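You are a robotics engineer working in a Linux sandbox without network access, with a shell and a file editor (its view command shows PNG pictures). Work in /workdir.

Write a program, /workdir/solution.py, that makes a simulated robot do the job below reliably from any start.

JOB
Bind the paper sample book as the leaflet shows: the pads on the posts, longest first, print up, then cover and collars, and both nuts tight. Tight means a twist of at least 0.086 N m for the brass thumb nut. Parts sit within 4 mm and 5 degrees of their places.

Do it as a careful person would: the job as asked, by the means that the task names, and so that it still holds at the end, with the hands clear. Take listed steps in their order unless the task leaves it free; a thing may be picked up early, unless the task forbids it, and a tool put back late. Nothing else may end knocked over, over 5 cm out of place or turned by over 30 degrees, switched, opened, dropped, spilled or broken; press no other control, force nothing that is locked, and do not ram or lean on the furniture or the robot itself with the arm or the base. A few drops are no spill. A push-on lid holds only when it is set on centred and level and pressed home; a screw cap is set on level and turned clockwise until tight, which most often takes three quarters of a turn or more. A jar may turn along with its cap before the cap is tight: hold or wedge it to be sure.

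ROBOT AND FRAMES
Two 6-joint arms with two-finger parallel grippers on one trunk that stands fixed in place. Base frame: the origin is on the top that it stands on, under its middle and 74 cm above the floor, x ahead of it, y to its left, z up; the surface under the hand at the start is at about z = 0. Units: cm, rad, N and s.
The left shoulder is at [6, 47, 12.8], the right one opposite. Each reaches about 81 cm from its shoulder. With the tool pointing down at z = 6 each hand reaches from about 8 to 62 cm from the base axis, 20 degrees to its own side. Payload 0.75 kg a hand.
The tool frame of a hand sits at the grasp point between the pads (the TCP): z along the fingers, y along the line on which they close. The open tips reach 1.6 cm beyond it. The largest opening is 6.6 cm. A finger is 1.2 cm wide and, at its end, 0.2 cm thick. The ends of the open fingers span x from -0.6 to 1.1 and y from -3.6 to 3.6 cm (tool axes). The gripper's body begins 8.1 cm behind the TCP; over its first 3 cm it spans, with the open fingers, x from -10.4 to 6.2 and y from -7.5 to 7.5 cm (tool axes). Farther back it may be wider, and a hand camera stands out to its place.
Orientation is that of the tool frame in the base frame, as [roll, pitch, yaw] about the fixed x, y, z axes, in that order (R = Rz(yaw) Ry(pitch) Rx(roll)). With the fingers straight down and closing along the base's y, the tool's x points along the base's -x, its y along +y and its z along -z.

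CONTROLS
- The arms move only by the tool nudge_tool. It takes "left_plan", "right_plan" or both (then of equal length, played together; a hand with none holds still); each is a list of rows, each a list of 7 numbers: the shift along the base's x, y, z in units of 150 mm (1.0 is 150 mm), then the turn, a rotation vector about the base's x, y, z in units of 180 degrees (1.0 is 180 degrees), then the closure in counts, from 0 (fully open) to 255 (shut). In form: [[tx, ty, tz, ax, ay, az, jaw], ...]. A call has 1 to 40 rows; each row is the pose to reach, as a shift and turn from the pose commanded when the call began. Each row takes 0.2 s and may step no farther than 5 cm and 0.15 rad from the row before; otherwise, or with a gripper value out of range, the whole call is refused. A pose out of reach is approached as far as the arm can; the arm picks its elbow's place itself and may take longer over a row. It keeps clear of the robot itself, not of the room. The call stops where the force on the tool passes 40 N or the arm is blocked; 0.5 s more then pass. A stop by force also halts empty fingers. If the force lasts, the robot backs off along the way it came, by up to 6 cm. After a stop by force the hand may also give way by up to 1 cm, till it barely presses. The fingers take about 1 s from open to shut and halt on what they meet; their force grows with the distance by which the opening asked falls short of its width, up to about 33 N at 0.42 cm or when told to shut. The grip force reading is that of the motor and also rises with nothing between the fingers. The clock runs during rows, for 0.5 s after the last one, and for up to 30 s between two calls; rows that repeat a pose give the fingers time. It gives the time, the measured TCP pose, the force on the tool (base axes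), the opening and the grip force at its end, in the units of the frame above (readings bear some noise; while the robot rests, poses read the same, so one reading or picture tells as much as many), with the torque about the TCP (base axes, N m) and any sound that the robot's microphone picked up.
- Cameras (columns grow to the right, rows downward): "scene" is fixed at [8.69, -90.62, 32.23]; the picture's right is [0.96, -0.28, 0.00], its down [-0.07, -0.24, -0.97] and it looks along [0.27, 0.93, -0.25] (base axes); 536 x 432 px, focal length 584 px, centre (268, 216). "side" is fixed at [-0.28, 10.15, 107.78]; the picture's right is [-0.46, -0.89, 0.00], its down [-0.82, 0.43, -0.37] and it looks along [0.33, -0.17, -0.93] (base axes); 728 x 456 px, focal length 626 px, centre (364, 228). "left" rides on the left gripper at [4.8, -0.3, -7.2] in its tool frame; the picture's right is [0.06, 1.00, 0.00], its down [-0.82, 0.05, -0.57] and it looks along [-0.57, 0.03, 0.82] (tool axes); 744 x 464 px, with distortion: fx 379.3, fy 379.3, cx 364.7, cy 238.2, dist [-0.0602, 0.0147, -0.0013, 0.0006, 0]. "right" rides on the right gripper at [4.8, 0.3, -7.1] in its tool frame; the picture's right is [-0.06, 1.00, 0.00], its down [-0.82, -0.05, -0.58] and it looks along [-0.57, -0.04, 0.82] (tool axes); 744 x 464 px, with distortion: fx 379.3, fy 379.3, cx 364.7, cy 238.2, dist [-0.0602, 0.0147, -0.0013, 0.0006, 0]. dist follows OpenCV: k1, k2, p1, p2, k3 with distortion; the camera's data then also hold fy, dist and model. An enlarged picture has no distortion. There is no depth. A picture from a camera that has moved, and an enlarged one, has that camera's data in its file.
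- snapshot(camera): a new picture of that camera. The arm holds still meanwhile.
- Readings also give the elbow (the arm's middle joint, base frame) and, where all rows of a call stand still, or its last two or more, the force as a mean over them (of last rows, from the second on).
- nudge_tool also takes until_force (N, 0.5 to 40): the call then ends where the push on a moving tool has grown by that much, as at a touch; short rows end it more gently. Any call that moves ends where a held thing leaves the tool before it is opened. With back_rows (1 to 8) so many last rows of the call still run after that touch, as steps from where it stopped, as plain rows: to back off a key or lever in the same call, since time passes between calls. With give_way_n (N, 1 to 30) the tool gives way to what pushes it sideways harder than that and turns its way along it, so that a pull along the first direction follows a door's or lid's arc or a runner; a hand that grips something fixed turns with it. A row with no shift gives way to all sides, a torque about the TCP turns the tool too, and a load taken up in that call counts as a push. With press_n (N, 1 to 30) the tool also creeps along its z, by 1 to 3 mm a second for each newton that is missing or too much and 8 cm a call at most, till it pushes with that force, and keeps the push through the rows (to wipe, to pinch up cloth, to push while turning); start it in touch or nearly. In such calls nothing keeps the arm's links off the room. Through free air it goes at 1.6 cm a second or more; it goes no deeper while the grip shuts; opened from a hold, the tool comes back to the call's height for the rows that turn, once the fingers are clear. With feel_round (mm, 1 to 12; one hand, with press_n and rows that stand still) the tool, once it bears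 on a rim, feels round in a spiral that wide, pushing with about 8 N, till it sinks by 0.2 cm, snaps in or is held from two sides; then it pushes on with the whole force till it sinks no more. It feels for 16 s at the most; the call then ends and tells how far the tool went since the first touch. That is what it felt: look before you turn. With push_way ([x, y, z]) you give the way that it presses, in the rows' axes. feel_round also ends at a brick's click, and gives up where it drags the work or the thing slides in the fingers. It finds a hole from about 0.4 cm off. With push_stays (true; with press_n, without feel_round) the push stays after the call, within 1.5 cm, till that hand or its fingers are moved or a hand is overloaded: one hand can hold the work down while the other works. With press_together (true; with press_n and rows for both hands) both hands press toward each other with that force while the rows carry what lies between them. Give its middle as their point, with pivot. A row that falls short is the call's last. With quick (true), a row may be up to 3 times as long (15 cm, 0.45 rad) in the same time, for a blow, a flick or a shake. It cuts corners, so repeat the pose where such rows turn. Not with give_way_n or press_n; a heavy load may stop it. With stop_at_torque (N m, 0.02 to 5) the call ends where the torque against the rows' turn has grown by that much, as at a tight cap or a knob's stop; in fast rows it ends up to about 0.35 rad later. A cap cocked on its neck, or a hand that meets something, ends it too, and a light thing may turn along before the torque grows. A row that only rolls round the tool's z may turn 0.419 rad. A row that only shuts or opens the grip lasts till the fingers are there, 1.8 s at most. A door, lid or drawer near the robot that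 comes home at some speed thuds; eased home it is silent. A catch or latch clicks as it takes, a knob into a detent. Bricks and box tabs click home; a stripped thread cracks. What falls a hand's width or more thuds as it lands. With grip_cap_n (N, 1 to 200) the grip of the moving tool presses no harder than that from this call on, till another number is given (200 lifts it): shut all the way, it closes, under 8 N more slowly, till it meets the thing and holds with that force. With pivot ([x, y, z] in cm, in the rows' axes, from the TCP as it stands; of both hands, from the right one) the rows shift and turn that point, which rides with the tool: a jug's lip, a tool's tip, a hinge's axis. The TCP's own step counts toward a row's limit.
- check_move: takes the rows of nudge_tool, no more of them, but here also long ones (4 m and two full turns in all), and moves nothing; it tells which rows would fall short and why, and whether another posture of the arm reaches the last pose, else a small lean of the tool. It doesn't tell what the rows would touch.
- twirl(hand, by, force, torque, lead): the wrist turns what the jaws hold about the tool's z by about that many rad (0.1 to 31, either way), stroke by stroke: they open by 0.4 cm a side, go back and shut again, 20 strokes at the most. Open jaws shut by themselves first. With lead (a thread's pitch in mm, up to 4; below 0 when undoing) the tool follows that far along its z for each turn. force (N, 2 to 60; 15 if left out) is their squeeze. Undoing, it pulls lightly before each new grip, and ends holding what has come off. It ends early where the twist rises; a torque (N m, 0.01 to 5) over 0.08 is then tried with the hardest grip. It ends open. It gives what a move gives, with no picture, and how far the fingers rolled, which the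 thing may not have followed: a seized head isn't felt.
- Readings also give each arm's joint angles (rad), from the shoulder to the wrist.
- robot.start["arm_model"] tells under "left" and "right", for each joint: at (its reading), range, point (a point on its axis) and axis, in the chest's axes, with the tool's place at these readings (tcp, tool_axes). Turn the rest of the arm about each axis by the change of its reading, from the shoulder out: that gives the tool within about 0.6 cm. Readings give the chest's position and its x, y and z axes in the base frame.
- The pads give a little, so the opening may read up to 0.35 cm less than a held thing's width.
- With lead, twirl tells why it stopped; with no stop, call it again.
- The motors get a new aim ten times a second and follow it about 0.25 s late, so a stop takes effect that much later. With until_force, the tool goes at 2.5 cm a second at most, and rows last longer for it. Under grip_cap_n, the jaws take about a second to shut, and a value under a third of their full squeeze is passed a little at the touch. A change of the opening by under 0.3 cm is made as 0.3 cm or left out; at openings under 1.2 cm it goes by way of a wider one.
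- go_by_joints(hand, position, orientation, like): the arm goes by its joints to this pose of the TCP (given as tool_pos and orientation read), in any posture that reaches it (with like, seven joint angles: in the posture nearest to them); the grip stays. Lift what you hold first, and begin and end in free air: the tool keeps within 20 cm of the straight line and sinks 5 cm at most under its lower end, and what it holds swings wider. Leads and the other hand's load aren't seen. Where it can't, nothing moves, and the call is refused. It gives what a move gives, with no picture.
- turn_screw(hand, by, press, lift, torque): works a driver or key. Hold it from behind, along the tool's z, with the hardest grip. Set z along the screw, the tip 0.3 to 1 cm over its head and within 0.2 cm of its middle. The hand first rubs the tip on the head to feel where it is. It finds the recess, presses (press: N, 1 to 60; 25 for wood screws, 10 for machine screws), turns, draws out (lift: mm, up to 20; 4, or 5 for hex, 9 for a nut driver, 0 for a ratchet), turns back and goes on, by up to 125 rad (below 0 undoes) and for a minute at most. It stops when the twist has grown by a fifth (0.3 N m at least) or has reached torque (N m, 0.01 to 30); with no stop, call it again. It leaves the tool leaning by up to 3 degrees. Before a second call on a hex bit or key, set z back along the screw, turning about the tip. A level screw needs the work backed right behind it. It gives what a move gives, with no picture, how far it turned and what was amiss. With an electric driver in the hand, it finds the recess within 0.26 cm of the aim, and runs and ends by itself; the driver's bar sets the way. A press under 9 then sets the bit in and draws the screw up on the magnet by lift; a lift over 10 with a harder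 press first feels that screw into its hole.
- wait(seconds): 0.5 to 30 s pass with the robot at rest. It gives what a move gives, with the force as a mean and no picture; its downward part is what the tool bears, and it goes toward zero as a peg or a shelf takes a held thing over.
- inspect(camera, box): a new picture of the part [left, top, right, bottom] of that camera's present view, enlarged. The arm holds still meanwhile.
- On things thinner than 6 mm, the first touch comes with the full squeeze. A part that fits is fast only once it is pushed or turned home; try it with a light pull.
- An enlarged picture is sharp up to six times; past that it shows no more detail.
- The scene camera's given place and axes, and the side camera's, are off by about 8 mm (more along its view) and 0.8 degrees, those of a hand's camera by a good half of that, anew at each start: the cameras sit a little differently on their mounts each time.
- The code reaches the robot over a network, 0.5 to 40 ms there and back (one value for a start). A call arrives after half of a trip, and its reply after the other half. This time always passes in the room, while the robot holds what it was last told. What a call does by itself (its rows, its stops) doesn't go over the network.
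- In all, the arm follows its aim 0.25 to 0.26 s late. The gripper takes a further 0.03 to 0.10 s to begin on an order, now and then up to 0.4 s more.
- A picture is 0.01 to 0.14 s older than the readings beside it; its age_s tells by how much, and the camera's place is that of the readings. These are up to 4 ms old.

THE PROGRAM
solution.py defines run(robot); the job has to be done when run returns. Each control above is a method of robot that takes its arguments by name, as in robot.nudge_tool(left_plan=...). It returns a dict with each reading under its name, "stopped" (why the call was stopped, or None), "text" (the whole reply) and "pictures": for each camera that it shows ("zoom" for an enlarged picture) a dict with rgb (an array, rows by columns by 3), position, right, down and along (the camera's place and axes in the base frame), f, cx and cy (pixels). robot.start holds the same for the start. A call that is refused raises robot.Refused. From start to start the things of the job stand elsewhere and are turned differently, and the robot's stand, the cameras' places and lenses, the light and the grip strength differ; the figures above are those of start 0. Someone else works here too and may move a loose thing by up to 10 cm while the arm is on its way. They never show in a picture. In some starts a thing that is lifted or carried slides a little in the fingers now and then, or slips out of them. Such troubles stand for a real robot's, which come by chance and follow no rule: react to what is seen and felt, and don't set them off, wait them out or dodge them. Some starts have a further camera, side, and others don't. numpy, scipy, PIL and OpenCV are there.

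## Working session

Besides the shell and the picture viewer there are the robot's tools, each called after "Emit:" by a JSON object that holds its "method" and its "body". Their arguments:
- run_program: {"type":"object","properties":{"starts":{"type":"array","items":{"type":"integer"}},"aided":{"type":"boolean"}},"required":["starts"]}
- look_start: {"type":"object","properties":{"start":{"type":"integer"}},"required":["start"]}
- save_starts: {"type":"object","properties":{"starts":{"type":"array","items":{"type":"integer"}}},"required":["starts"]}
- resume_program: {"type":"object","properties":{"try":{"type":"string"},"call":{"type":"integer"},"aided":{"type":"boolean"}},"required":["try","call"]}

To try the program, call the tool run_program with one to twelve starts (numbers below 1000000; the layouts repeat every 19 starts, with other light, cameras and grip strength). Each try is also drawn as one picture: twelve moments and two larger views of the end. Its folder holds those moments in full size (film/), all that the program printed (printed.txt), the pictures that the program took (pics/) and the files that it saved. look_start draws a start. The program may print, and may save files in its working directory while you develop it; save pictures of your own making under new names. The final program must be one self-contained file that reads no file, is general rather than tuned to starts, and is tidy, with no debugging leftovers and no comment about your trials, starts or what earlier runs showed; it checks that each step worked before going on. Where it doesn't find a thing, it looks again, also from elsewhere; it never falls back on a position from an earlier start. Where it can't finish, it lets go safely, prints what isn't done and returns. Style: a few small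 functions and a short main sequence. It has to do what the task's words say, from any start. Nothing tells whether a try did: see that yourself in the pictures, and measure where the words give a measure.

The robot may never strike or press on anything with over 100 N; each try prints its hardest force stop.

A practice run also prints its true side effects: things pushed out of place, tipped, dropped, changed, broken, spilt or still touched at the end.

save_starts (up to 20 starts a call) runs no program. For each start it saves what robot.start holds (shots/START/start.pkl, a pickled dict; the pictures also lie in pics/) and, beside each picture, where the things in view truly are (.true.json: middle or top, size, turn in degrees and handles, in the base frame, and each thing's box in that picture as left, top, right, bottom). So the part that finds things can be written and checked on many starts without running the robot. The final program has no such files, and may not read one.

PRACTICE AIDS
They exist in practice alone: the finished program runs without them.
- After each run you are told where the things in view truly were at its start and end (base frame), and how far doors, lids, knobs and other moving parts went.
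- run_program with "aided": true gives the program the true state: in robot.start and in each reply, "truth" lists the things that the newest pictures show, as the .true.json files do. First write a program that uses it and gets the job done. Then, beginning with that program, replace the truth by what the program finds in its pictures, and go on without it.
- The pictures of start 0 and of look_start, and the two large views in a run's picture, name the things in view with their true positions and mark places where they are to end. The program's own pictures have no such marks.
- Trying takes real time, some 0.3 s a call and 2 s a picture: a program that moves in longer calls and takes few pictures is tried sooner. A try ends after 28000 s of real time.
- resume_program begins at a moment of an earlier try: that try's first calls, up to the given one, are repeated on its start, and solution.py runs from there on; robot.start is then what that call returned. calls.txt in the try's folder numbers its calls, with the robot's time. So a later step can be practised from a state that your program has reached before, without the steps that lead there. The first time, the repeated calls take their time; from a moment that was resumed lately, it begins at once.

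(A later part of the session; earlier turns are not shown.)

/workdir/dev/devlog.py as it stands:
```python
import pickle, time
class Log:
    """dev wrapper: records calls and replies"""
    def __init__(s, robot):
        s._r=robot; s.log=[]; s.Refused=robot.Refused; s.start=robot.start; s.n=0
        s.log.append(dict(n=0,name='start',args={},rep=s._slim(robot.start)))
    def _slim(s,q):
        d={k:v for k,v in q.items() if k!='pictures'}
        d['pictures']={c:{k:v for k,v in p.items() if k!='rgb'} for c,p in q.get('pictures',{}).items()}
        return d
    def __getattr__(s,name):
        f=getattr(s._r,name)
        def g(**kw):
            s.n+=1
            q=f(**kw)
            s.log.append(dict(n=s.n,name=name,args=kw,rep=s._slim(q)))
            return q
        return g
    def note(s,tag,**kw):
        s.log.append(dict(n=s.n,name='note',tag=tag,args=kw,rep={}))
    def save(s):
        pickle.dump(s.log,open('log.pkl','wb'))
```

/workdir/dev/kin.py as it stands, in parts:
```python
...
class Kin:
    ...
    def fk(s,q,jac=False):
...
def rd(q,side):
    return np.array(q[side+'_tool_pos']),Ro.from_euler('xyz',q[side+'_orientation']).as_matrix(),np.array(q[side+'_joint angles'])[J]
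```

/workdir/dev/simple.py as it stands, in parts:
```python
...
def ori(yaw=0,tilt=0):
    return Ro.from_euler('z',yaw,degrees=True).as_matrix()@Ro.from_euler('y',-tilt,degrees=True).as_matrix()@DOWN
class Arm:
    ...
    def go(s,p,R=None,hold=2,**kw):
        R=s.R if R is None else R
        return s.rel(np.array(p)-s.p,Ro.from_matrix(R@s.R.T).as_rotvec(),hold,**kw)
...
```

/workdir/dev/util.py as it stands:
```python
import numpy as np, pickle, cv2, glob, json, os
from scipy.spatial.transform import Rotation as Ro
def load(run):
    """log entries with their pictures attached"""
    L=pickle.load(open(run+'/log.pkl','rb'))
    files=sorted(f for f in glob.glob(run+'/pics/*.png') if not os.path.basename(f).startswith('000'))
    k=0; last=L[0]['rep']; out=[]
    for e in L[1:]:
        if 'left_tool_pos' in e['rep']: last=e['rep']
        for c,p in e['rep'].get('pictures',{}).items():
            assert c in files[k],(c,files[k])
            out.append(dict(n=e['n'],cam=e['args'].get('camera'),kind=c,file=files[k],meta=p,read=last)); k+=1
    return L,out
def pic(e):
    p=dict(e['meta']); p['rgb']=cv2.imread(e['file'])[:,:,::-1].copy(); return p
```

View /workdir/v.png

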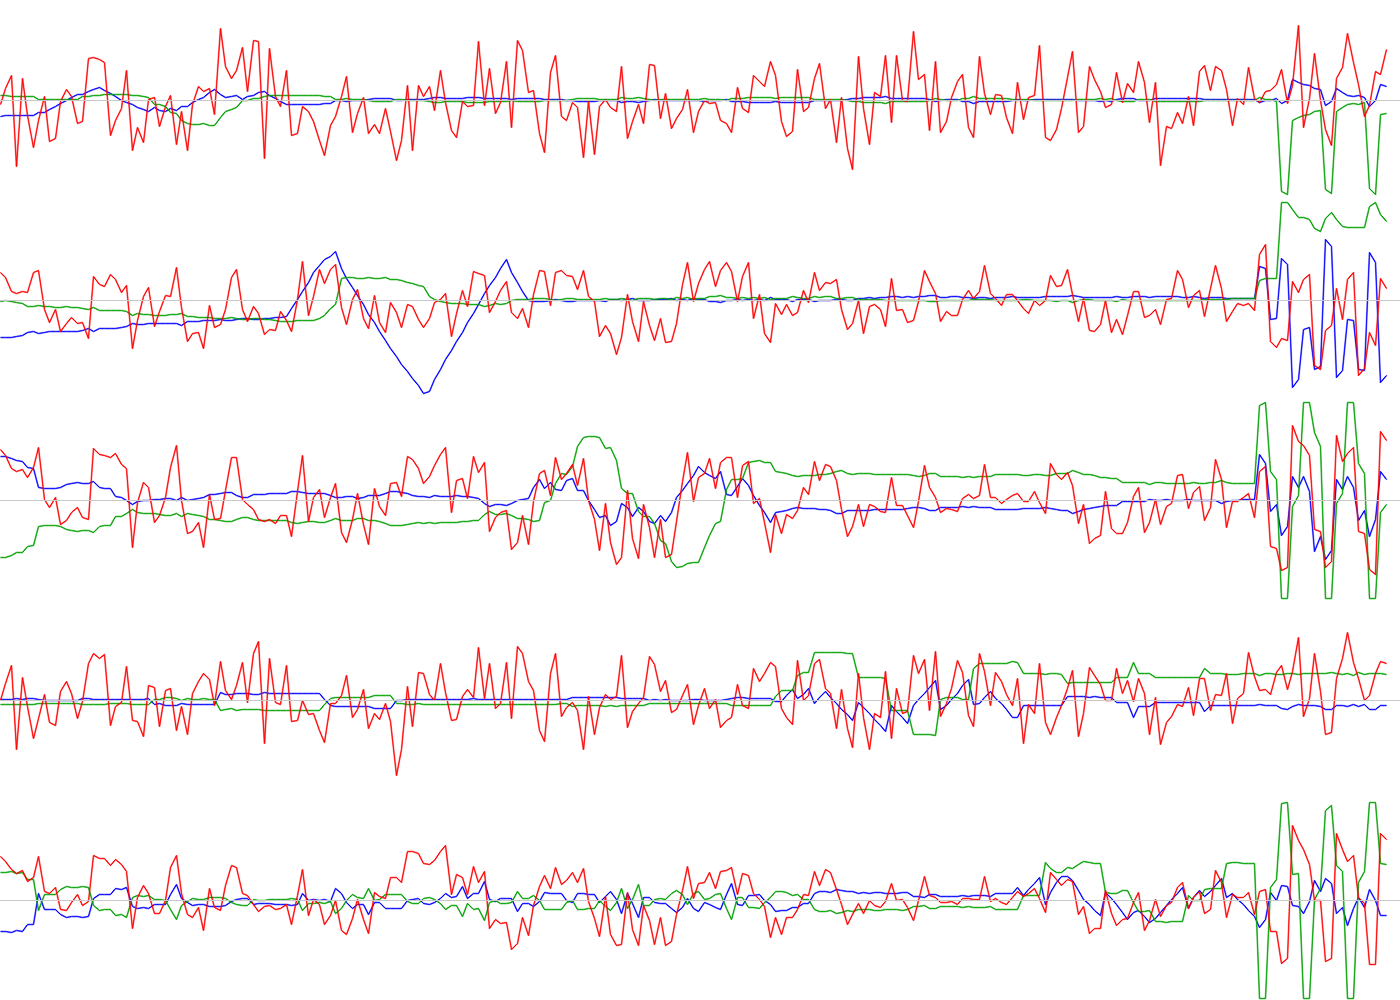

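```bash
cd /workdir; cat > dev/exp3.py <<'E'
def run(robot):
    robot=Log(robot)
    try: main(robot)
    finally: robot.save()
def main(robot):
    a=Arm(robot,'left');K=Kin(robot.start,'left')
    rng=np.random.default_rng(1)
    def jrows(seq):
        p,R,Jm=K.fk(rd(a.q,'left')[2],True)
        rows=[[*map(float,(Jm@d)[:3]/15),*map(float,(Jm@d)[3:]/np.pi),a.jaw] for d in seq]
        a.q=robot.nudge_tool(left_plan=rows)
    def solve(err,js,ax):
        Jm=K.fk(rd(a.q,'left')[2],True)[2];d=np.zeros(6);d[js]=np.linalg.solve(Jm[np.ix_(ax,js)],err[ax]);return d
    def full(err):
        Jm=K.fk(rd(a.q,'left')[2],True)[2];return np.linalg.solve(Jm,np.r_[err,0,0,0])
    def alt(A,fr): return [np.array(A)*1e-3*f*(-1)**i for i,f in enumerate(fr)]
    S={
     'plain':lambda e:[full(e)]*2,
     'kick34':lambda e:[solve(e,[3,4],[0,1])+k for k in alt([0,0,0,20,20,0],[1,0,0])],
     'dith34':lambda e:[solve(e,[3,4],[0,1])+k for k in alt([0,0,0,20,20,0],[1,.75,.55,.4,.25,.1,0])],
     'dith04':lambda e:[solve(e,[0,4],[0,1])+k for k in alt([8,0,0,0,20,0],[1,.75,.55,.4,.25,.1,0])],
     'dithall':lambda e:[full(e)+k for k in alt([8,40,-20,20,20,0],[1,.9,.8,.7,.6,.5,.4,.3,.2,.1,0])],
     'dith014':lambda e:[solve(e,[0,1,4],[0,1,2])+k for k in alt([8,40,0,0,20,0],[1,.9,.8,.7,.6,.5,.4,.3,.2,.1,0])],
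    }
    for name,f in S.items():
        a.go([36,10,16],ori(),hold=1);a.go([36,10,11],ori(),hold=3)
        base=a.p;print(name)
        for t in range(6):
            tg=base+rng.uniform(-.25,.25,3);es=[]
            for it in range(5):
                jrows(f(tg-a.p));e=(a.p-tg)*10;es.append('%4.1f/%4.1f'%(np.hypot(*e[:2]),e[2]))
            print('   ',' '.join(es))
    a.go([36,10,16],ori(),hold=1);a.go([36,10,13],ori(),hold=3)
    print('shoulder down')
    for sg in (1,-1):
      for i in range(14):
        p0=a.p;jrows([np.array([0,.006*sg,0,0,0,0])]);print(((a.p-p0)*10).round(1).tolist(),end=' ')
      print()
E
cat dev/devlog.py dev/simple.py dev/kin.py dev/exp3.py > solution.py
```

```text
(no output)
```

Emit:
{"method": "run_program", "body": {"starts": [20]}}

```text
start 20: the program ran to its end; ended at 381 s after 222 calls; force stops 0; side effects: none; picture: runs/007_start20/film.png
truly, at the start (base frame, cm): black sample pad middle [20.6, -28.1, 1.7], turned -97.0 degrees; purple sample pad middle [32.0, 50.0, 1.7], turned -90.0 degrees; blue sample pad middle [32.1, 32.8, 1.7], turned -90.0 degrees; teal sample pad middle [22.6, -11.1, 1.7], turned -97.0 degrees; green sample pad middle [32.0, 41.4, 1.7], turned -90.0 degrees; yellow sample pad middle [23.6, -2.5, 1.7], turned -97.0 degrees; orange sample pad middle [21.6, -19.6, 1.7], turned -97.0 degrees; red sample pad middle [32.2, 24.2, 1.7], turned -90.0 degrees; pink sample pad middle [48.6, 34.9, 1.7], turned -88.0 degrees; leather cover middle [48.9, 26.3, 1.7], turned -88.0 degrees; steel collar middle [33.7, 17.2, 0.3], turned -4.0 degrees; steel collar middle [34.2, -6.7, 0.3], turned -125.0 degrees; brass thumb nut middle [49.0, 13.4, 0.6], turned 18.0 degrees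; brass thumb nut middle [43.5, -26.0, 0.6], turned 104.0 degrees; back board middle [31.3, 10.0, 4.4], turned -90.0 degrees; ribbed rest middle [22.1, -15.3, 0.7], turned -97.0 degrees
truly, at the end (base frame, cm): black sample pad middle [20.6, -28.1, 1.7], turned -97.0 degrees; purple sample pad middle [32.0, 50.0, 1.7], turned -90.0 degrees; blue sample pad middle [32.1, 32.8, 1.7], turned -90.0 degrees; teal sample pad middle [22.6, -11.1, 1.7], turned -97.0 degrees; green sample pad middle [32.0, 41.4, 1.7], turned -90.0 degrees; yellow sample pad middle [23.6, -2.5, 1.7], turned -97.0 degrees; orange sample pad middle [21.6, -19.6, 1.7], turned -97.0 degrees; red sample pad middle [32.2, 24.2, 1.7], turned -90.0 degrees; pink sample pad middle [48.6, 34.9, 1.7], turned -88.0 degrees; leather cover middle [48.9, 26.3, 1.7], turned -88.0 degrees; steel collar middle [33.7, 17.2, 0.3], turned -4.0 degrees; steel collar middle [34.2, -6.7, 0.3], turned -125.0 degrees; brass thumb nut middle [49.0, 13.4, 0.6], turned 18.0 degrees; brass thumb nut middle [43.5, -26.0, 0.6], turned 104.0 degrees; back board middle [31.3, 10.0, 4.4], turned -90.0 degrees; ribbed rest middle [48.8, 30.6, 0.7], turned -88.0 degrees
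plain
     0.1/-2.0  0.3/-2.3  1.1/-2.4  2.5/-2.1  0.2/ 3.7
     0.7/ 0.6  0.6/ 0.7  0.4/-0.2  0.1/-0.2  0.3/-0.2
     1.0/-0.9  1.0/-0.9  1.0/-1.0  0.5/-1.0  0.3/-1.1
     1.7/-6.1  3.1/-5.6  0.6/ 4.8  2.5/ 4.8  1.3/-4.6
     3.4/-2.7  0.7/ 5.3  3.0/ 4.9  0.5/-3.8  1.5/-3.8
     2.2/ 4.5  0.1/ 5.5  2.8/ 5.5  0.6/-2.6  0.5/-2.8
kick34
     1.7/-1.6  0.7/-1.4  1.2/-1.3  0.6/-1.3  0.5/-1.5
     0.0/-2.5  1.3/-2.3  0.7/-2.7  0.7/-2.8  1.0/-3.0
     1.1/-0.4  0.6/-0.2  0.8/-0.0  1.7/ 0.3  1.4/ 0.5
     0.9/-1.3  0.9/-1.0  1.3/-0.8  0.8/-0.4  0.3/-0.3
     0.9/ 1.7  1.8/ 2.0  0.9/ 2.0  1.8/ 1.9  1.5/ 2.1
     1.6/ 0.6  1.1/ 0.7  1.4/ 1.0  1.4/ 1.0  0.9/ 1.1
dith34
     1.2/-1.8  1.0/-1.6  0.8/-1.6  0.8/-1.4  0.9/-1.3
     0.5/-3.1  0.2/-3.0  0.9/-3.1  0.5/-2.9  0.6/-2.7
     0.1/-2.6  1.3/-2.6  1.1/-2.8  0.2/-2.7  0.1/-2.2
     0.4/-1.6  0.1/-1.6  0.7/-1.8  0.8/-1.7  0.4/-1.3
     0.5/-1.0  0.9/-0.7  0.5/-0.7  0.2/-0.7  0.0/-0.7
     0.3/-1.7  0.5/-1.3  0.2/-1.3  0.6/-1.5  0.6/-1.4
dith04
     1.3/-2.1  0.4/-2.3  0.8/-2.5  0.6/-2.7  0.6/-2.6
     1.1/-0.7  0.4/-1.0  0.2/-1.3  0.4/-1.2  0.3/-1.9
     1.8/-2.6  1.4/-2.8  0.8/-2.6  0.4/-2.8  1.1/-2.9
     0.8/-1.1  0.9/-0.8  0.2/-0.8  0.4/-0.9  0.8/-1.2
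     1.0/-4.1  0.9/-3.8  1.0/-4.0  0.4/-4.5  0.4/-4.8
     0.9/-4.1  0.6/-3.9  0.7/-3.3  1.1/-3.4  0.1/-3.8
dithall
     1.7/-4.8  1.4/-1.6  0.7/-1.4  0.9/ 0.2  0.6/-0.9
     0.9/-0.6  0.6/ 0.5  1.1/ 1.5  0.6/ 0.9  1.3/-0.4
     0.5/ 0.3  2.0/-1.6  1.7/ 2.8  2.0/-4.9  0.5/ 2.3
     1.6/ 0.5  0.7/-1.0  0.9/ 0.8  1.3/ 1.8  1.2/ 0.9
     1.7/-0.0  1.0/ 0.9  0.7/-3.2  1.3/-0.8  1.3/ 2.0
     0.8/-3.0  1.2/ 0.1  0.3/ 2.4  0.8/ 0.7  0.6/-2.1
dith014
     1.1/ 0.2  1.0/ 1.9  1.6/ 1.1  1.6/ 1.8  1.1/ 1.5
     0.6/-2.2  0.9/-2.2  1.0/-0.7  1.1/ 1.8  1.0/ 1.1
     1.7/-0.0  1.3/ 0.7  1.1/ 0.1  1.7/ 0.1  1.0/-0.8
     0.9/-2.0  1.2/-0.4  0.4/ 0.9  0.1/ 1.1  0.6/ 1.3
     0.9/ 0.9  0.6/-1.3  1.3/-1.2  0.7/ 0.2  1.4/-0.1
     0.2/ 2.8  0.4/-0.5  2.4/-2.4  1.6/-1.1  0.9/-0.6
shoulder down
[-0.2, 0.3, -1.6] [-0.6, 0.0, -0.8] [-0.3, 0.2, -0.9] [-0.3, 0.4, 0.0] [0.2, -0.3, -0.5] [-0.8, 0.7, 0.0] [0.1, -0.1, -0.2] [-0.3, 0.1, -1.6] [0.5, -0.1, -2.2] [-0.4, 0.1, -5.0] [-0.2, 0.0, -1.0] [0.2, -0.4, -1.7] [-0.5, 0.7, -6.0] [-0.2, -0.4, -1.0] 
[0.0, -0.1, -0.5] [0.0, 0.0, 0.0] [-0.3, 0.3, 0.2] [0.1, -0.1, 0.2] [0.1, -0.3, 0.1] [0.7, -0.6, 0.2] [-0.2, 0.2, 0.3] [0.0, 0.1, 0.7] [0.2, 0.1, 3.1] [0.0, -0.2, 2.5] [0.0, -0.3, 3.8] [0.2, 0.0, 3.0] [0.0, 0.0, 2.8] [-0.2, 0.1, 2.8]
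```

```bash
cd /workdir; d=$(ls -d runs/* | tail -1); cat $d/printed.txt
```

```text
plain
     0.1/-2.0  0.3/-2.3  1.1/-2.4  2.5/-2.1  0.2/ 3.7
     0.7/ 0.6  0.6/ 0.7  0.4/-0.2  0.1/-0.2  0.3/-0.2
     1.0/-0.9  1.0/-0.9  1.0/-1.0  0.5/-1.0  0.3/-1.1
     1.7/-6.1  3.1/-5.6  0.6/ 4.8  2.5/ 4.8  1.3/-4.6
     3.4/-2.7  0.7/ 5.3  3.0/ 4.9  0.5/-3.8  1.5/-3.8
     2.2/ 4.5  0.1/ 5.5  2.8/ 5.5  0.6/-2.6  0.5/-2.8
kick34
     1.7/-1.6  0.7/-1.4  1.2/-1.3  0.6/-1.3  0.5/-1.5
     0.0/-2.5  1.3/-2.3  0.7/-2.7  0.7/-2.8  1.0/-3.0
     1.1/-0.4  0.6/-0.2  0.8/-0.0  1.7/ 0.3  1.4/ 0.5
     0.9/-1.3  0.9/-1.0  1.3/-0.8  0.8/-0.4  0.3/-0.3
     0.9/ 1.7  1.8/ 2.0  0.9/ 2.0  1.8/ 1.9  1.5/ 2.1
     1.6/ 0.6  1.1/ 0.7  1.4/ 1.0  1.4/ 1.0  0.9/ 1.1
dith34
     1.2/-1.8  1.0/-1.6  0.8/-1.6  0.8/-1.4  0.9/-1.3
     0.5/-3.1  0.2/-3.0  0.9/-3.1  0.5/-2.9  0.6/-2.7
     0.1/-2.6  1.3/-2.6  1.1/-2.8  0.2/-2.7  0.1/-2.2
     0.4/-1.6  0.1/-1.6  0.7/-1.8  0.8/-1.7  0.4/-1.3
     0.5/-1.0  0.9/-0.7  0.5/-0.7  0.2/-0.7  0.0/-0.7
     0.3/-1.7  0.5/-1.3  0.2/-1.3  0.6/-1.5  0.6/-1.4
dith04
     1.3/-2.1  0.4/-2.3  0.8/-2.5  0.6/-2.7  0.6/-2.6
     1.1/-0.7  0.4/-1.0  0.2/-1.3  0.4/-1.2  0.3/-1.9
     1.8/-2.6  1.4/-2.8  0.8/-2.6  0.4/-2.8  1.1/-2.9
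     0.8/-1.1  0.9/-0.8  0.2/-0.8  0.4/-0.9  0.8/-1.2
     1.0/-4.1  0.9/-3.8  1.0/-4.0  0.4/-4.5  0.4/-4.8
     0.9/-4.1  0.6/-3.9  0.7/-3.3  1.1/-3.4  0.1/-3.8
dithall
     1.7/-4.8  1.4/-1.6  0.7/-1.4  0.9/ 0.2  0.6/-0.9
     0.9/-0.6  0.6/ 0.5  1.1/ 1.5  0.6/ 0.9  1.3/-0.4
     0.5/ 0.3  2.0/-1.6  1.7/ 2.8  2.0/-4.9  0.5/ 2.3
     1.6/ 0.5  0.7/-1.0  0.9/ 0.8  1.3/ 1.8  1.2/ 0.9
     1.7/-0.0  1.0/ 0.9  0.7/-3.2  1.3/-0.8  1.3/ 2.0
     0.8/-3.0  1.2/ 0.1  0.3/ 2.4  0.8/ 0.7  0.6/-2.1
dith014
     1.1/ 0.2  1.0/ 1.9  1.6/ 1.1  1.6/ 1.8  1.1/ 1.5
     0.6/-2.2  0.9/-2.2  1.0/-0.7  1.1/ 1.8  1.0/ 1.1
     1.7/-0.0  1.3/ 0.7  1.1/ 0.1  1.7/ 0.1  1.0/-0.8
     0.9/-2.0  1.2/-0.4  0.4/ 0.9  0.1/ 1.1  0.6/ 1.3
     0.9/ 0.9  0.6/-1.3  1.3/-1.2  0.7/ 0.2  1.4/-0.1
     0.2/ 2.8  0.4/-0.5  2.4/-2.4  1.6/-1.1  0.9/-0.6
shoulder down
[-0.2, 0.3, -1.6] [-0.6, 0.0, -0.8] [-0.3, 0.2, -0.9] [-0.3, 0.4, 0.0] [0.2, -0.3, -0.5] [-0.8, 0.7, 0.0] [0.1, -0.1, -0.2] [-0.3, 0.1, -1.6] [0.5, -0.1, -2.2] [-0.4, 0.1, -5.0] [-0.2, 0.0, -1.0] [0.2, -0.4, -1.7] [-0.5, 0.7, -6.0] [-0.2, -0.4, -1.0] 
[0.0, -0.1, -0.5] [0.0, 0.0, 0.0] [-0.3, 0.3, 0.2] [0.1, -0.1, 0.2] [0.1, -0.3, 0.1] [0.7, -0.6, 0.2] [-0.2, 0.2, 0.3] [0.0, 0.1, 0.7] [0.2, 0.1, 3.1] [0.0, -0.2, 2.5] [0.0, -0.3, 3.8] [0.2, 0.0, 3.0] [0.0, 0.0, 2.8] [-0.2, 0.1, 2.8] 
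```

```bash
cd /workdir; cat > an5.py <<'E'
import sys,os; sys.path.insert(0,'dev')
from util import *
np.set_printoptions(precision=2,suppress=True,linewidth=200,sign=' ',floatmode='fixed')
def proj(p,X):
    R=np.array([p['right'],p['down'],p['along']]).T;Y=(np.atleast_2d(X)-p['position'])@R
    x=Y[:,:2]/Y[:,2:];r2=(x**2).sum(1,keepdims=True)
    return x*(1+p['dist'][0]*r2+p['dist'][1]*r2**2)*p['f']+[p['cx'],p['cy']],r2[:,0]
D={};tabs=[]
for s in sorted(map(int,os.listdir('shots'))):
    st=pickle.load(open(f'shots/{s}/start.pkl','rb'))
    for c in ('left','right'):
        p=st['pictures'][c];im=p['rgb'].astype(float)
        g=np.array([[x,y,0] for x in np.arange(10,55,1.) for y in np.arange(-58,58,1.)]);u,r2=proj(p,g)
        ok=(u[:,0]>0)&(u[:,0]<743)&(u[:,1]>0)&(u[:,1]<463)&(r2<1.5);v=im[u[ok,1].astype(int),u[ok,0].astype(int)];v=v[v.max(1)>75]
        ch=np.log(v[:,[0,2]]+1)-np.log(v[:,[1]]+1)
        m=np.median(ch,0);tab=np.median(v[np.abs(ch-m).max(1)<.06],0);tabs.append(tab)
        for t in json.load(open(f'shots/{s}/pics/000_{c}.true.json'))['things']:
            if 'box' in t and ('pad' in t['name'] or 'cover' in t['name']):
                b=t['box'];x,y=(b[0]+b[2])//2,(b[1]+b[3])//2
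                if min(b[:2])<-40 or y<6 or x<6 or x>738 or (y>165 and not 260<x<480): continue
                col=np.median(im[y-4:y+5,x-4:x+5].reshape(-1,3),0)
                D.setdefault(t['name'],[]).append(np.log((col+1)/tab))
tabs=np.array(tabs);print('table',tabs.mean(0),tabs.min(0),tabs.max(0));lt=np.log(tabs);print((lt[:,0]-lt[:,1]).std(),(lt[:,2]-lt[:,1]).std(),(lt[:,0]-lt[:,1]).mean(),(lt[:,2]-lt[:,1]).mean())
print(np.c_[lt[:12,0]-lt[:12,1],lt[:12,2]-lt[:12,1],lt[:12,1]].T)
for k,v in D.items():
    v=np.array(v);f=np.c_[v[:,0]-v[:,1],v[:,2]-v[:,1],v.mean(1)]
    print(k[:7],len(v),np.median(f,0),'p5',np.percentile(f,5,0),'p95',np.percentile(f,95,0))
L,P=load('runs/005_start4')
for e in P[:24]:
    im=pic(e)['rgb'].astype(float);print(e['kind'],im.mean((0,1)),np.percentile(im.mean(2),[1,50,99]))
E
python3 an5.py
```

```text
table [ 161.81  141.97  119.34] [ 121.00  106.00   88.00] [ 234.00  200.00  161.00]
0.031732726033120426 0.03186445647491626 0.13054694417543372 -0.1735806276113895
[[ 0.13  0.05  0.07  0.12  0.17  0.18  0.13  0.11  0.17  0.12  0.13  0.11]
 [-0.16 -0.12 -0.17 -0.17 -0.25 -0.23 -0.20 -0.16 -0.18 -0.17 -0.18 -0.16]
 [ 4.96  4.85  5.10  5.04  4.89  4.88  5.16  5.16  4.85  4.80  4.96  5.04]]
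blue sa 24 [-0.51  0.63 -0.28] p5 [-0.55  0.60 -0.72] p95 [-0.49  0.64 -0.18]
teal sa 51 [-0.86  0.19 -0.11] p5 [-0.91  0.18 -0.19] p95 [-0.82  0.20 -0.04]
green s 14 [-0.62 -0.19 -0.31] p5 [-0.66 -0.23 -0.91] p95 [-0.47  0.08 -0.18]
yellow  43 [ 0.05 -0.60  0.13] p5 [-0.03 -0.64  0.09] p95 [ 0.06 -0.46  0.21]
red sam 23 [ 0.68  0.23 -0.24] p5 [ 0.65  0.20 -0.30] p95 [ 0.71  0.25 -0.16]
leather 12 [ 0.14 -0.11 -0.34] p5 [ 0.10 -0.16 -0.48] p95 [ 0.20  0.04 -0.24]
black s 37 [-0.20  0.31 -0.64] p5 [-0.22  0.29 -0.71] p95 [-0.18  0.34 -0.57]
orange  32 [ 0.37 -0.30 -0.01] p5 [ 0.27 -0.33 -0.14] p95 [ 0.40 -0.25  0.04]
pink sa 10 [ 0.20  0.24  0.27] p5 [ 0.16  0.24  0.23] p95 [ 0.22  0.25  0.30]
purple  4 [ 0.11  0.68 -0.72] p5 [ 0.05  0.63 -0.80] p95 [ 0.17  0.69 -0.27]
right [ 122.73  117.36  112.12] [  44.00  121.67  228.67]
right [ 106.04  101.66   98.28] [  39.67  107.67  210.00]
right [ 97.34  93.29  90.77] [  36.67   99.00  199.33]
right [ 95.44  91.32  89.15] [  36.33   96.67  201.00]
right [ 100.63   95.82   92.39] [  36.00  103.00  195.67]
right [ 107.76  103.02   98.41] [  37.67  106.67  202.67]
right [ 114.58  108.04  102.04] [  40.67  113.67  214.67]
zoom [ 127.05  119.58  109.10] [  43.67  123.33  195.00]
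right [ 124.85  115.69  106.91] [  42.67  124.67  254.67]
zoom [ 127.89  122.14  113.22] [  39.00  111.33  235.67]
right [ 110.46  105.82   96.48] [  38.00  115.00  206.67]
zoom [ 121.38  115.61  105.66] [  40.67  112.33  203.67]
right [ 102.32   93.94   90.00] [  33.67   98.00  191.00]
zoom [ 134.61  121.06  115.59] [  45.67  121.33  227.00]
right [ 109.71  100.79   91.64] [  37.33  110.67  194.00]
zoom [ 116.88  112.20  105.79] [  41.00  114.67  175.33]
right [ 115.12  106.63   95.80] [  38.33  116.33  231.67]
zoom [ 138.67  133.48  125.82] [  45.67  124.33  251.00]
right [ 120.06  111.70  102.94] [  42.00  118.00  221.00]
zoom [ 117.83  114.75  110.79] [  46.67  117.33  156.67]
right [ 121.28  113.18  103.59] [  42.33  123.67  216.00]
zoom [ 116.66  111.63  104.78] [  41.67  114.67  167.67]
right [ 115.05  107.38   98.26] [  39.67  117.33  205.33]
right [ 110.13  102.81   94.07] [  37.67  112.33  197.00]
```

```bash
cd /workdir; cat > an6.py <<'E'
import sys,os; sys.path.insert(0,'dev')
from util import *
from kin import *
np.set_printoptions(precision=3,suppress=True,linewidth=200,sign=' ',floatmode='fixed')
L,P=load('runs/005_start4')
K=Kin(L[0]['rep'],'right')
o=[]
for e in P:
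    p,R,q=rd(e['read'],'right');m=e['meta'];Rc=np.array([m['right'],m['down'],m['along']]).T
    o.append(np.r_[R.T@(m['position']-p),Ro.from_matrix(R.T@Rc).as_rotvec()])
o=np.array(o);print(o.mean(0),o.std(0));print(o[[0,5,8,10,12,14,18,30,50,60],:3].T)
for side in ('left','right'):
    o=[]
    for s in os.listdir('shots'):
        st=pickle.load(open(f'shots/{s}/start.pkl','rb'));p,R,q=rd(st,side);m=st['pictures'][side];Rc=np.array([m['right'],m['down'],m['along']]).T
        K=Kin(st,side)
        o.append(np.r_[R.T@(m['position']-p),Ro.from_matrix(R.T@Rc).as_rotvec(),K.R0.T@(m['position']-K.tcp)])
    o=np.array(o);print(side,o.mean(0),o.std(0))
def ray(p,u):
    return np.array(p['along'])+np.array(p['right'])*(u[0]-p['cx'])/p['f']+np.array(p['down'])*(u[1]-p['cy'])/p['f']
def at(p,u,z=0):
    d=ray(p,u);return p['position']+d*(z-p['position'][2])/d[2]
def atY(p,u,y):
    d=ray(p,u);return p['position']+d*(y-p['position'][1])/d[1]
p=pickle.load(open('shots/4/start.pkl','rb'))['pictures']['side']
print('4',at(p,(361,119)),at(p,(565,155)),'pole',at(p,(329,396)),at(p,(329,368)),'packs',at(p,(185,75)),at(p,(252,76)),at(p,(600,134)))
p=pickle.load(open('shots/7/start.pkl','rb'))['pictures']['side']
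a,b=at(p,(207,268)),at(p,(305,182));print('7',a,b,atY(p,(124,142),a[1]),atY(p,(246,76),b[1]))
p=pickle.load(open('shots/3/start.pkl','rb'))['pictures']['side'];print('3',at(p,(166,189)))
p=pickle.load(open('shots/2/start.pkl','rb'))['pictures']['side'];print('2',at(p,(188,205)))
E
python3 an6.py
```

```text
[ 4.837  0.291 -7.137 -0.469 -0.499  1.575] [ 0.016  0.016  0.016  0.001  0.001  0.000]
[[ 4.842  4.826  4.827  4.823  4.828  4.832  4.849  4.838  4.828  4.869]
 [ 0.279  0.266  0.307  0.322  0.279  0.294  0.274  0.268  0.299  0.294]
 [-7.161 -7.132 -7.134 -7.121 -7.161 -7.133 -7.167 -7.109 -7.135 -7.170]]
left [ 4.744 -0.283 -7.134 -0.490 -0.462  1.460  4.749 -0.281 -7.132] [ 0.033  0.030  0.034  0.001  0.001  0.001  0.036  0.031  0.033]
right [ 4.756  0.288 -7.118 -0.469 -0.498  1.574  4.749  0.290 -7.114] [ 0.103  0.086  0.079  0.001  0.001  0.001  0.105  0.085  0.081]
4 [ 56.590   1.528   0.000] [ 54.073 -40.710   0.000] pole [ 0.602 -0.664  0.000] [ 5.409  0.102  0.000] packs [ 61.995  40.315   0.000] [ 63.730  26.070   0.000] [ 59.911 -47.719   0.000]
7 [ 52.470  13.502   0.000] [ 52.400 -25.426   0.000] [ 68.467  13.502  26.466] [ 67.650 -25.426  25.899]
3 [58.122 33.597 -0.000]
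2 [ 54.579  26.232   0.000]
```

```bash
cd /workdir; ls; ls dev runs; cat dev/kin.py dev/simple.py dev/devlog.py dev/util.py; cat mont.py
```

```text
an1.py
an2.py
an3.py
an4.py
an5.py
an6.py
dev
fit5.pkl
mont.py
pics
runs
shots
solution.py
start0
tab.py
tab2.py
v.png
v1.png
dev:
devlog.py
exp1.py
exp2.py
exp3.py
kin.py
simple.py
util.py

runs:
002_start1
004_start4
005_start4
006_start1
007_start20
import numpy as np, pickle
from scipy.spatial.transform import Rotation as Ro
J=[0,1,3,4,5,6]
class Kin:
    def __init__(s,start,side):
        m=start['arm_model'][side]
        s.at=np.array(m['at'])[J]; s.ax=np.array(m['axis'])[J]; s.ax/=np.linalg.norm(s.ax,axis=1)[:,None]
        s.pt=np.array(m['point'])[J]+start['chest position']; s.tcp=np.array(m['tcp'])+start['chest position']
        s.R0=Ro.from_matrix(np.array(m['tool_axes']).T).as_matrix()
    def fk(s,q,jac=False):
        R=np.eye(3);t=np.zeros(3);A=[];P=[]
        for a,p,d in zip(s.ax,s.pt,q-s.at):
            A.append(R@a);P.append(R@p+t)
            Q=Ro.from_rotvec(a*d).as_matrix()
            t=t+R@(p-Q@p);R=R@Q
        p=R@s.tcp+t
        if jac:
            A=np.array(A);P=np.array(P)
            return p,R@s.R0,np.vstack([np.cross(A,p-P).T,A.T])
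        return p,R@s.R0
    def ik(s,p,R,q):
        q=np.array(q,float)
        for i in range(20):
            a,B,Jm=s.fk(q,True)
            e=np.r_[p-a,Ro.from_matrix(R@B.T).as_rotvec()]
            q=q+np.linalg.solve(Jm,e)
            if np.abs(e).max()<1e-7:break
        return q
def rd(q,side):
    return np.array(q[side+'_tool_pos']),Ro.from_euler('xyz',q[side+'_orientation']).as_matrix(),np.array(q[side+'_joint angles'])[J]
import numpy as np
from scipy.spatial.transform import Rotation as Ro
DOWN=np.diag([-1.,1,-1])
def ori(yaw=0,tilt=0):
    return Ro.from_euler('z',yaw,degrees=True).as_matrix()@Ro.from_euler('y',-tilt,degrees=True).as_matrix()@DOWN
class Arm:
    def __init__(s,robot,side):
        s.r=robot;s.side=side;s.q=robot.start;s.jaw=0
    @property
    def p(s): return np.array(s.q[s.side+'_tool_pos'])
    @property
    def R(s): return Ro.from_euler('xyz',s.q[s.side+'_orientation']).as_matrix()
    def rel(s,d,w=(0,0,0),hold=0,step=3.0,**kw):
        d=np.array(d,float);w=np.array(w,float)
        n=int(max(1,np.ceil(np.linalg.norm(d)/step),np.ceil(np.linalg.norm(w)/0.12)))
        rows=[[*(d*i/n/15),*(w*i/n/np.pi),s.jaw] for i in range(1,n+1)]
        rows+=[rows[-1]]*hold
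        rows=[[float(v) for v in r] for r in rows]
        s.q=s.r.nudge_tool(**{s.side+'_plan':rows},**kw)
        return s.q
    def go(s,p,R=None,hold=2,**kw):
        R=s.R if R is None else R
        return s.rel(np.array(p)-s.p,Ro.from_matrix(R@s.R.T).as_rotvec(),hold,**kw)
    def show(s,tag=''):
        q=s.q;a=s.side
        print(tag,'t',q['time'],'p',q[a+'_tool_pos'],'o',q[a+'_orientation'],'F',q[a+'_wrist_force'],'M',q[a+'_moment'],'op',q[a+'_opening'],q[a+'_grip_force'],q['stopped'])
    def snap(s): return s.r.snapshot(camera=s.side)
    def zoom(s,box): return s.r.inspect(camera=s.side,box=box)
import pickle, time
class Log:
    """dev wrapper: records calls and replies"""
    def __init__(s, robot):
        s._r=robot; s.log=[]; s.Refused=robot.Refused; s.start=robot.start; s.n=0
        s.log.append(dict(n=0,name='start',args={},rep=s._slim(robot.start)))
    def _slim(s,q):
        d={k:v for k,v in q.items() if k!='pictures'}
        d['pictures']={c:{k:v for k,v in p.items() if k!='rgb'} for c,p in q.get('pictures',{}).items()}
        return d
    def __getattr__(s,name):
        f=getattr(s._r,name)
        def g(**kw):
            s.n+=1
            q=f(**kw)
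            s.log.append(dict(n=s.n,name=name,args=kw,rep=s._slim(q)))
            return q
        return g
    def note(s,tag,**kw):
        s.log.append(dict(n=s.n,name='note',tag=tag,args=kw,rep={}))
    def save(s):
        pickle.dump(s.log,open('log.pkl','wb'))
import numpy as np, pickle, cv2, glob, json, os
from scipy.spatial.transform import Rotation as Ro
def load(run):
    """log entries with their pictures attached"""
    L=pickle.load(open(run+'/log.pkl','rb'))
    files=sorted(f for f in glob.glob(run+'/pics/*.png') if not os.path.basename(f).startswith('000'))
    k=0; last=L[0]['rep']; out=[]
    for e in L[1:]:
        if 'left_tool_pos' in e['rep']: last=e['rep']
        for c,p in e['rep'].get('pictures',{}).items():
            assert c in files[k],(c,files[k])
            out.append(dict(n=e['n'],cam=e['args'].get('camera'),kind=c,file=files[k],meta=p,read=last)); k+=1
    return L,out
def pic(e):
    p=dict(e['meta']); p['rgb']=cv2.imread(e['file'])[:,:,::-1].copy(); return p
import sys,cv2,numpy as np
def montage(ims,cols=2,out='v.png',w=None,labels=None):
    if w: ims=[cv2.resize(i,(w,int(i.shape[0]*w/i.shape[1])),interpolation=cv2.INTER_AREA) for i in ims]
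    H=max(i.shape[0] for i in ims);W=max(i.shape[1] for i in ims)
    rows=(len(ims)+cols-1)//cols
    M=np.zeros((rows*H,cols*W,3),np.uint8)
    for k,i in enumerate(ims):
        y,x=(k//cols)*H,(k%cols)*W
        M[y:y+i.shape[0],x:x+i.shape[1]]=i
        if labels: cv2.putText(M,str(labels[k]),(x+4,y+16),0,0.5,(0,255,255),1)
    cv2.imwrite(out,M)
if __name__=='__main__':
    a=sys.argv[1:]
    cols=int(a[0]); w=int(a[1])
    montage([cv2.imread(f) for f in a[2:]],cols,w=w or None,labels=[f.split('/')[-1][:-4] for f in a[2:]])
```

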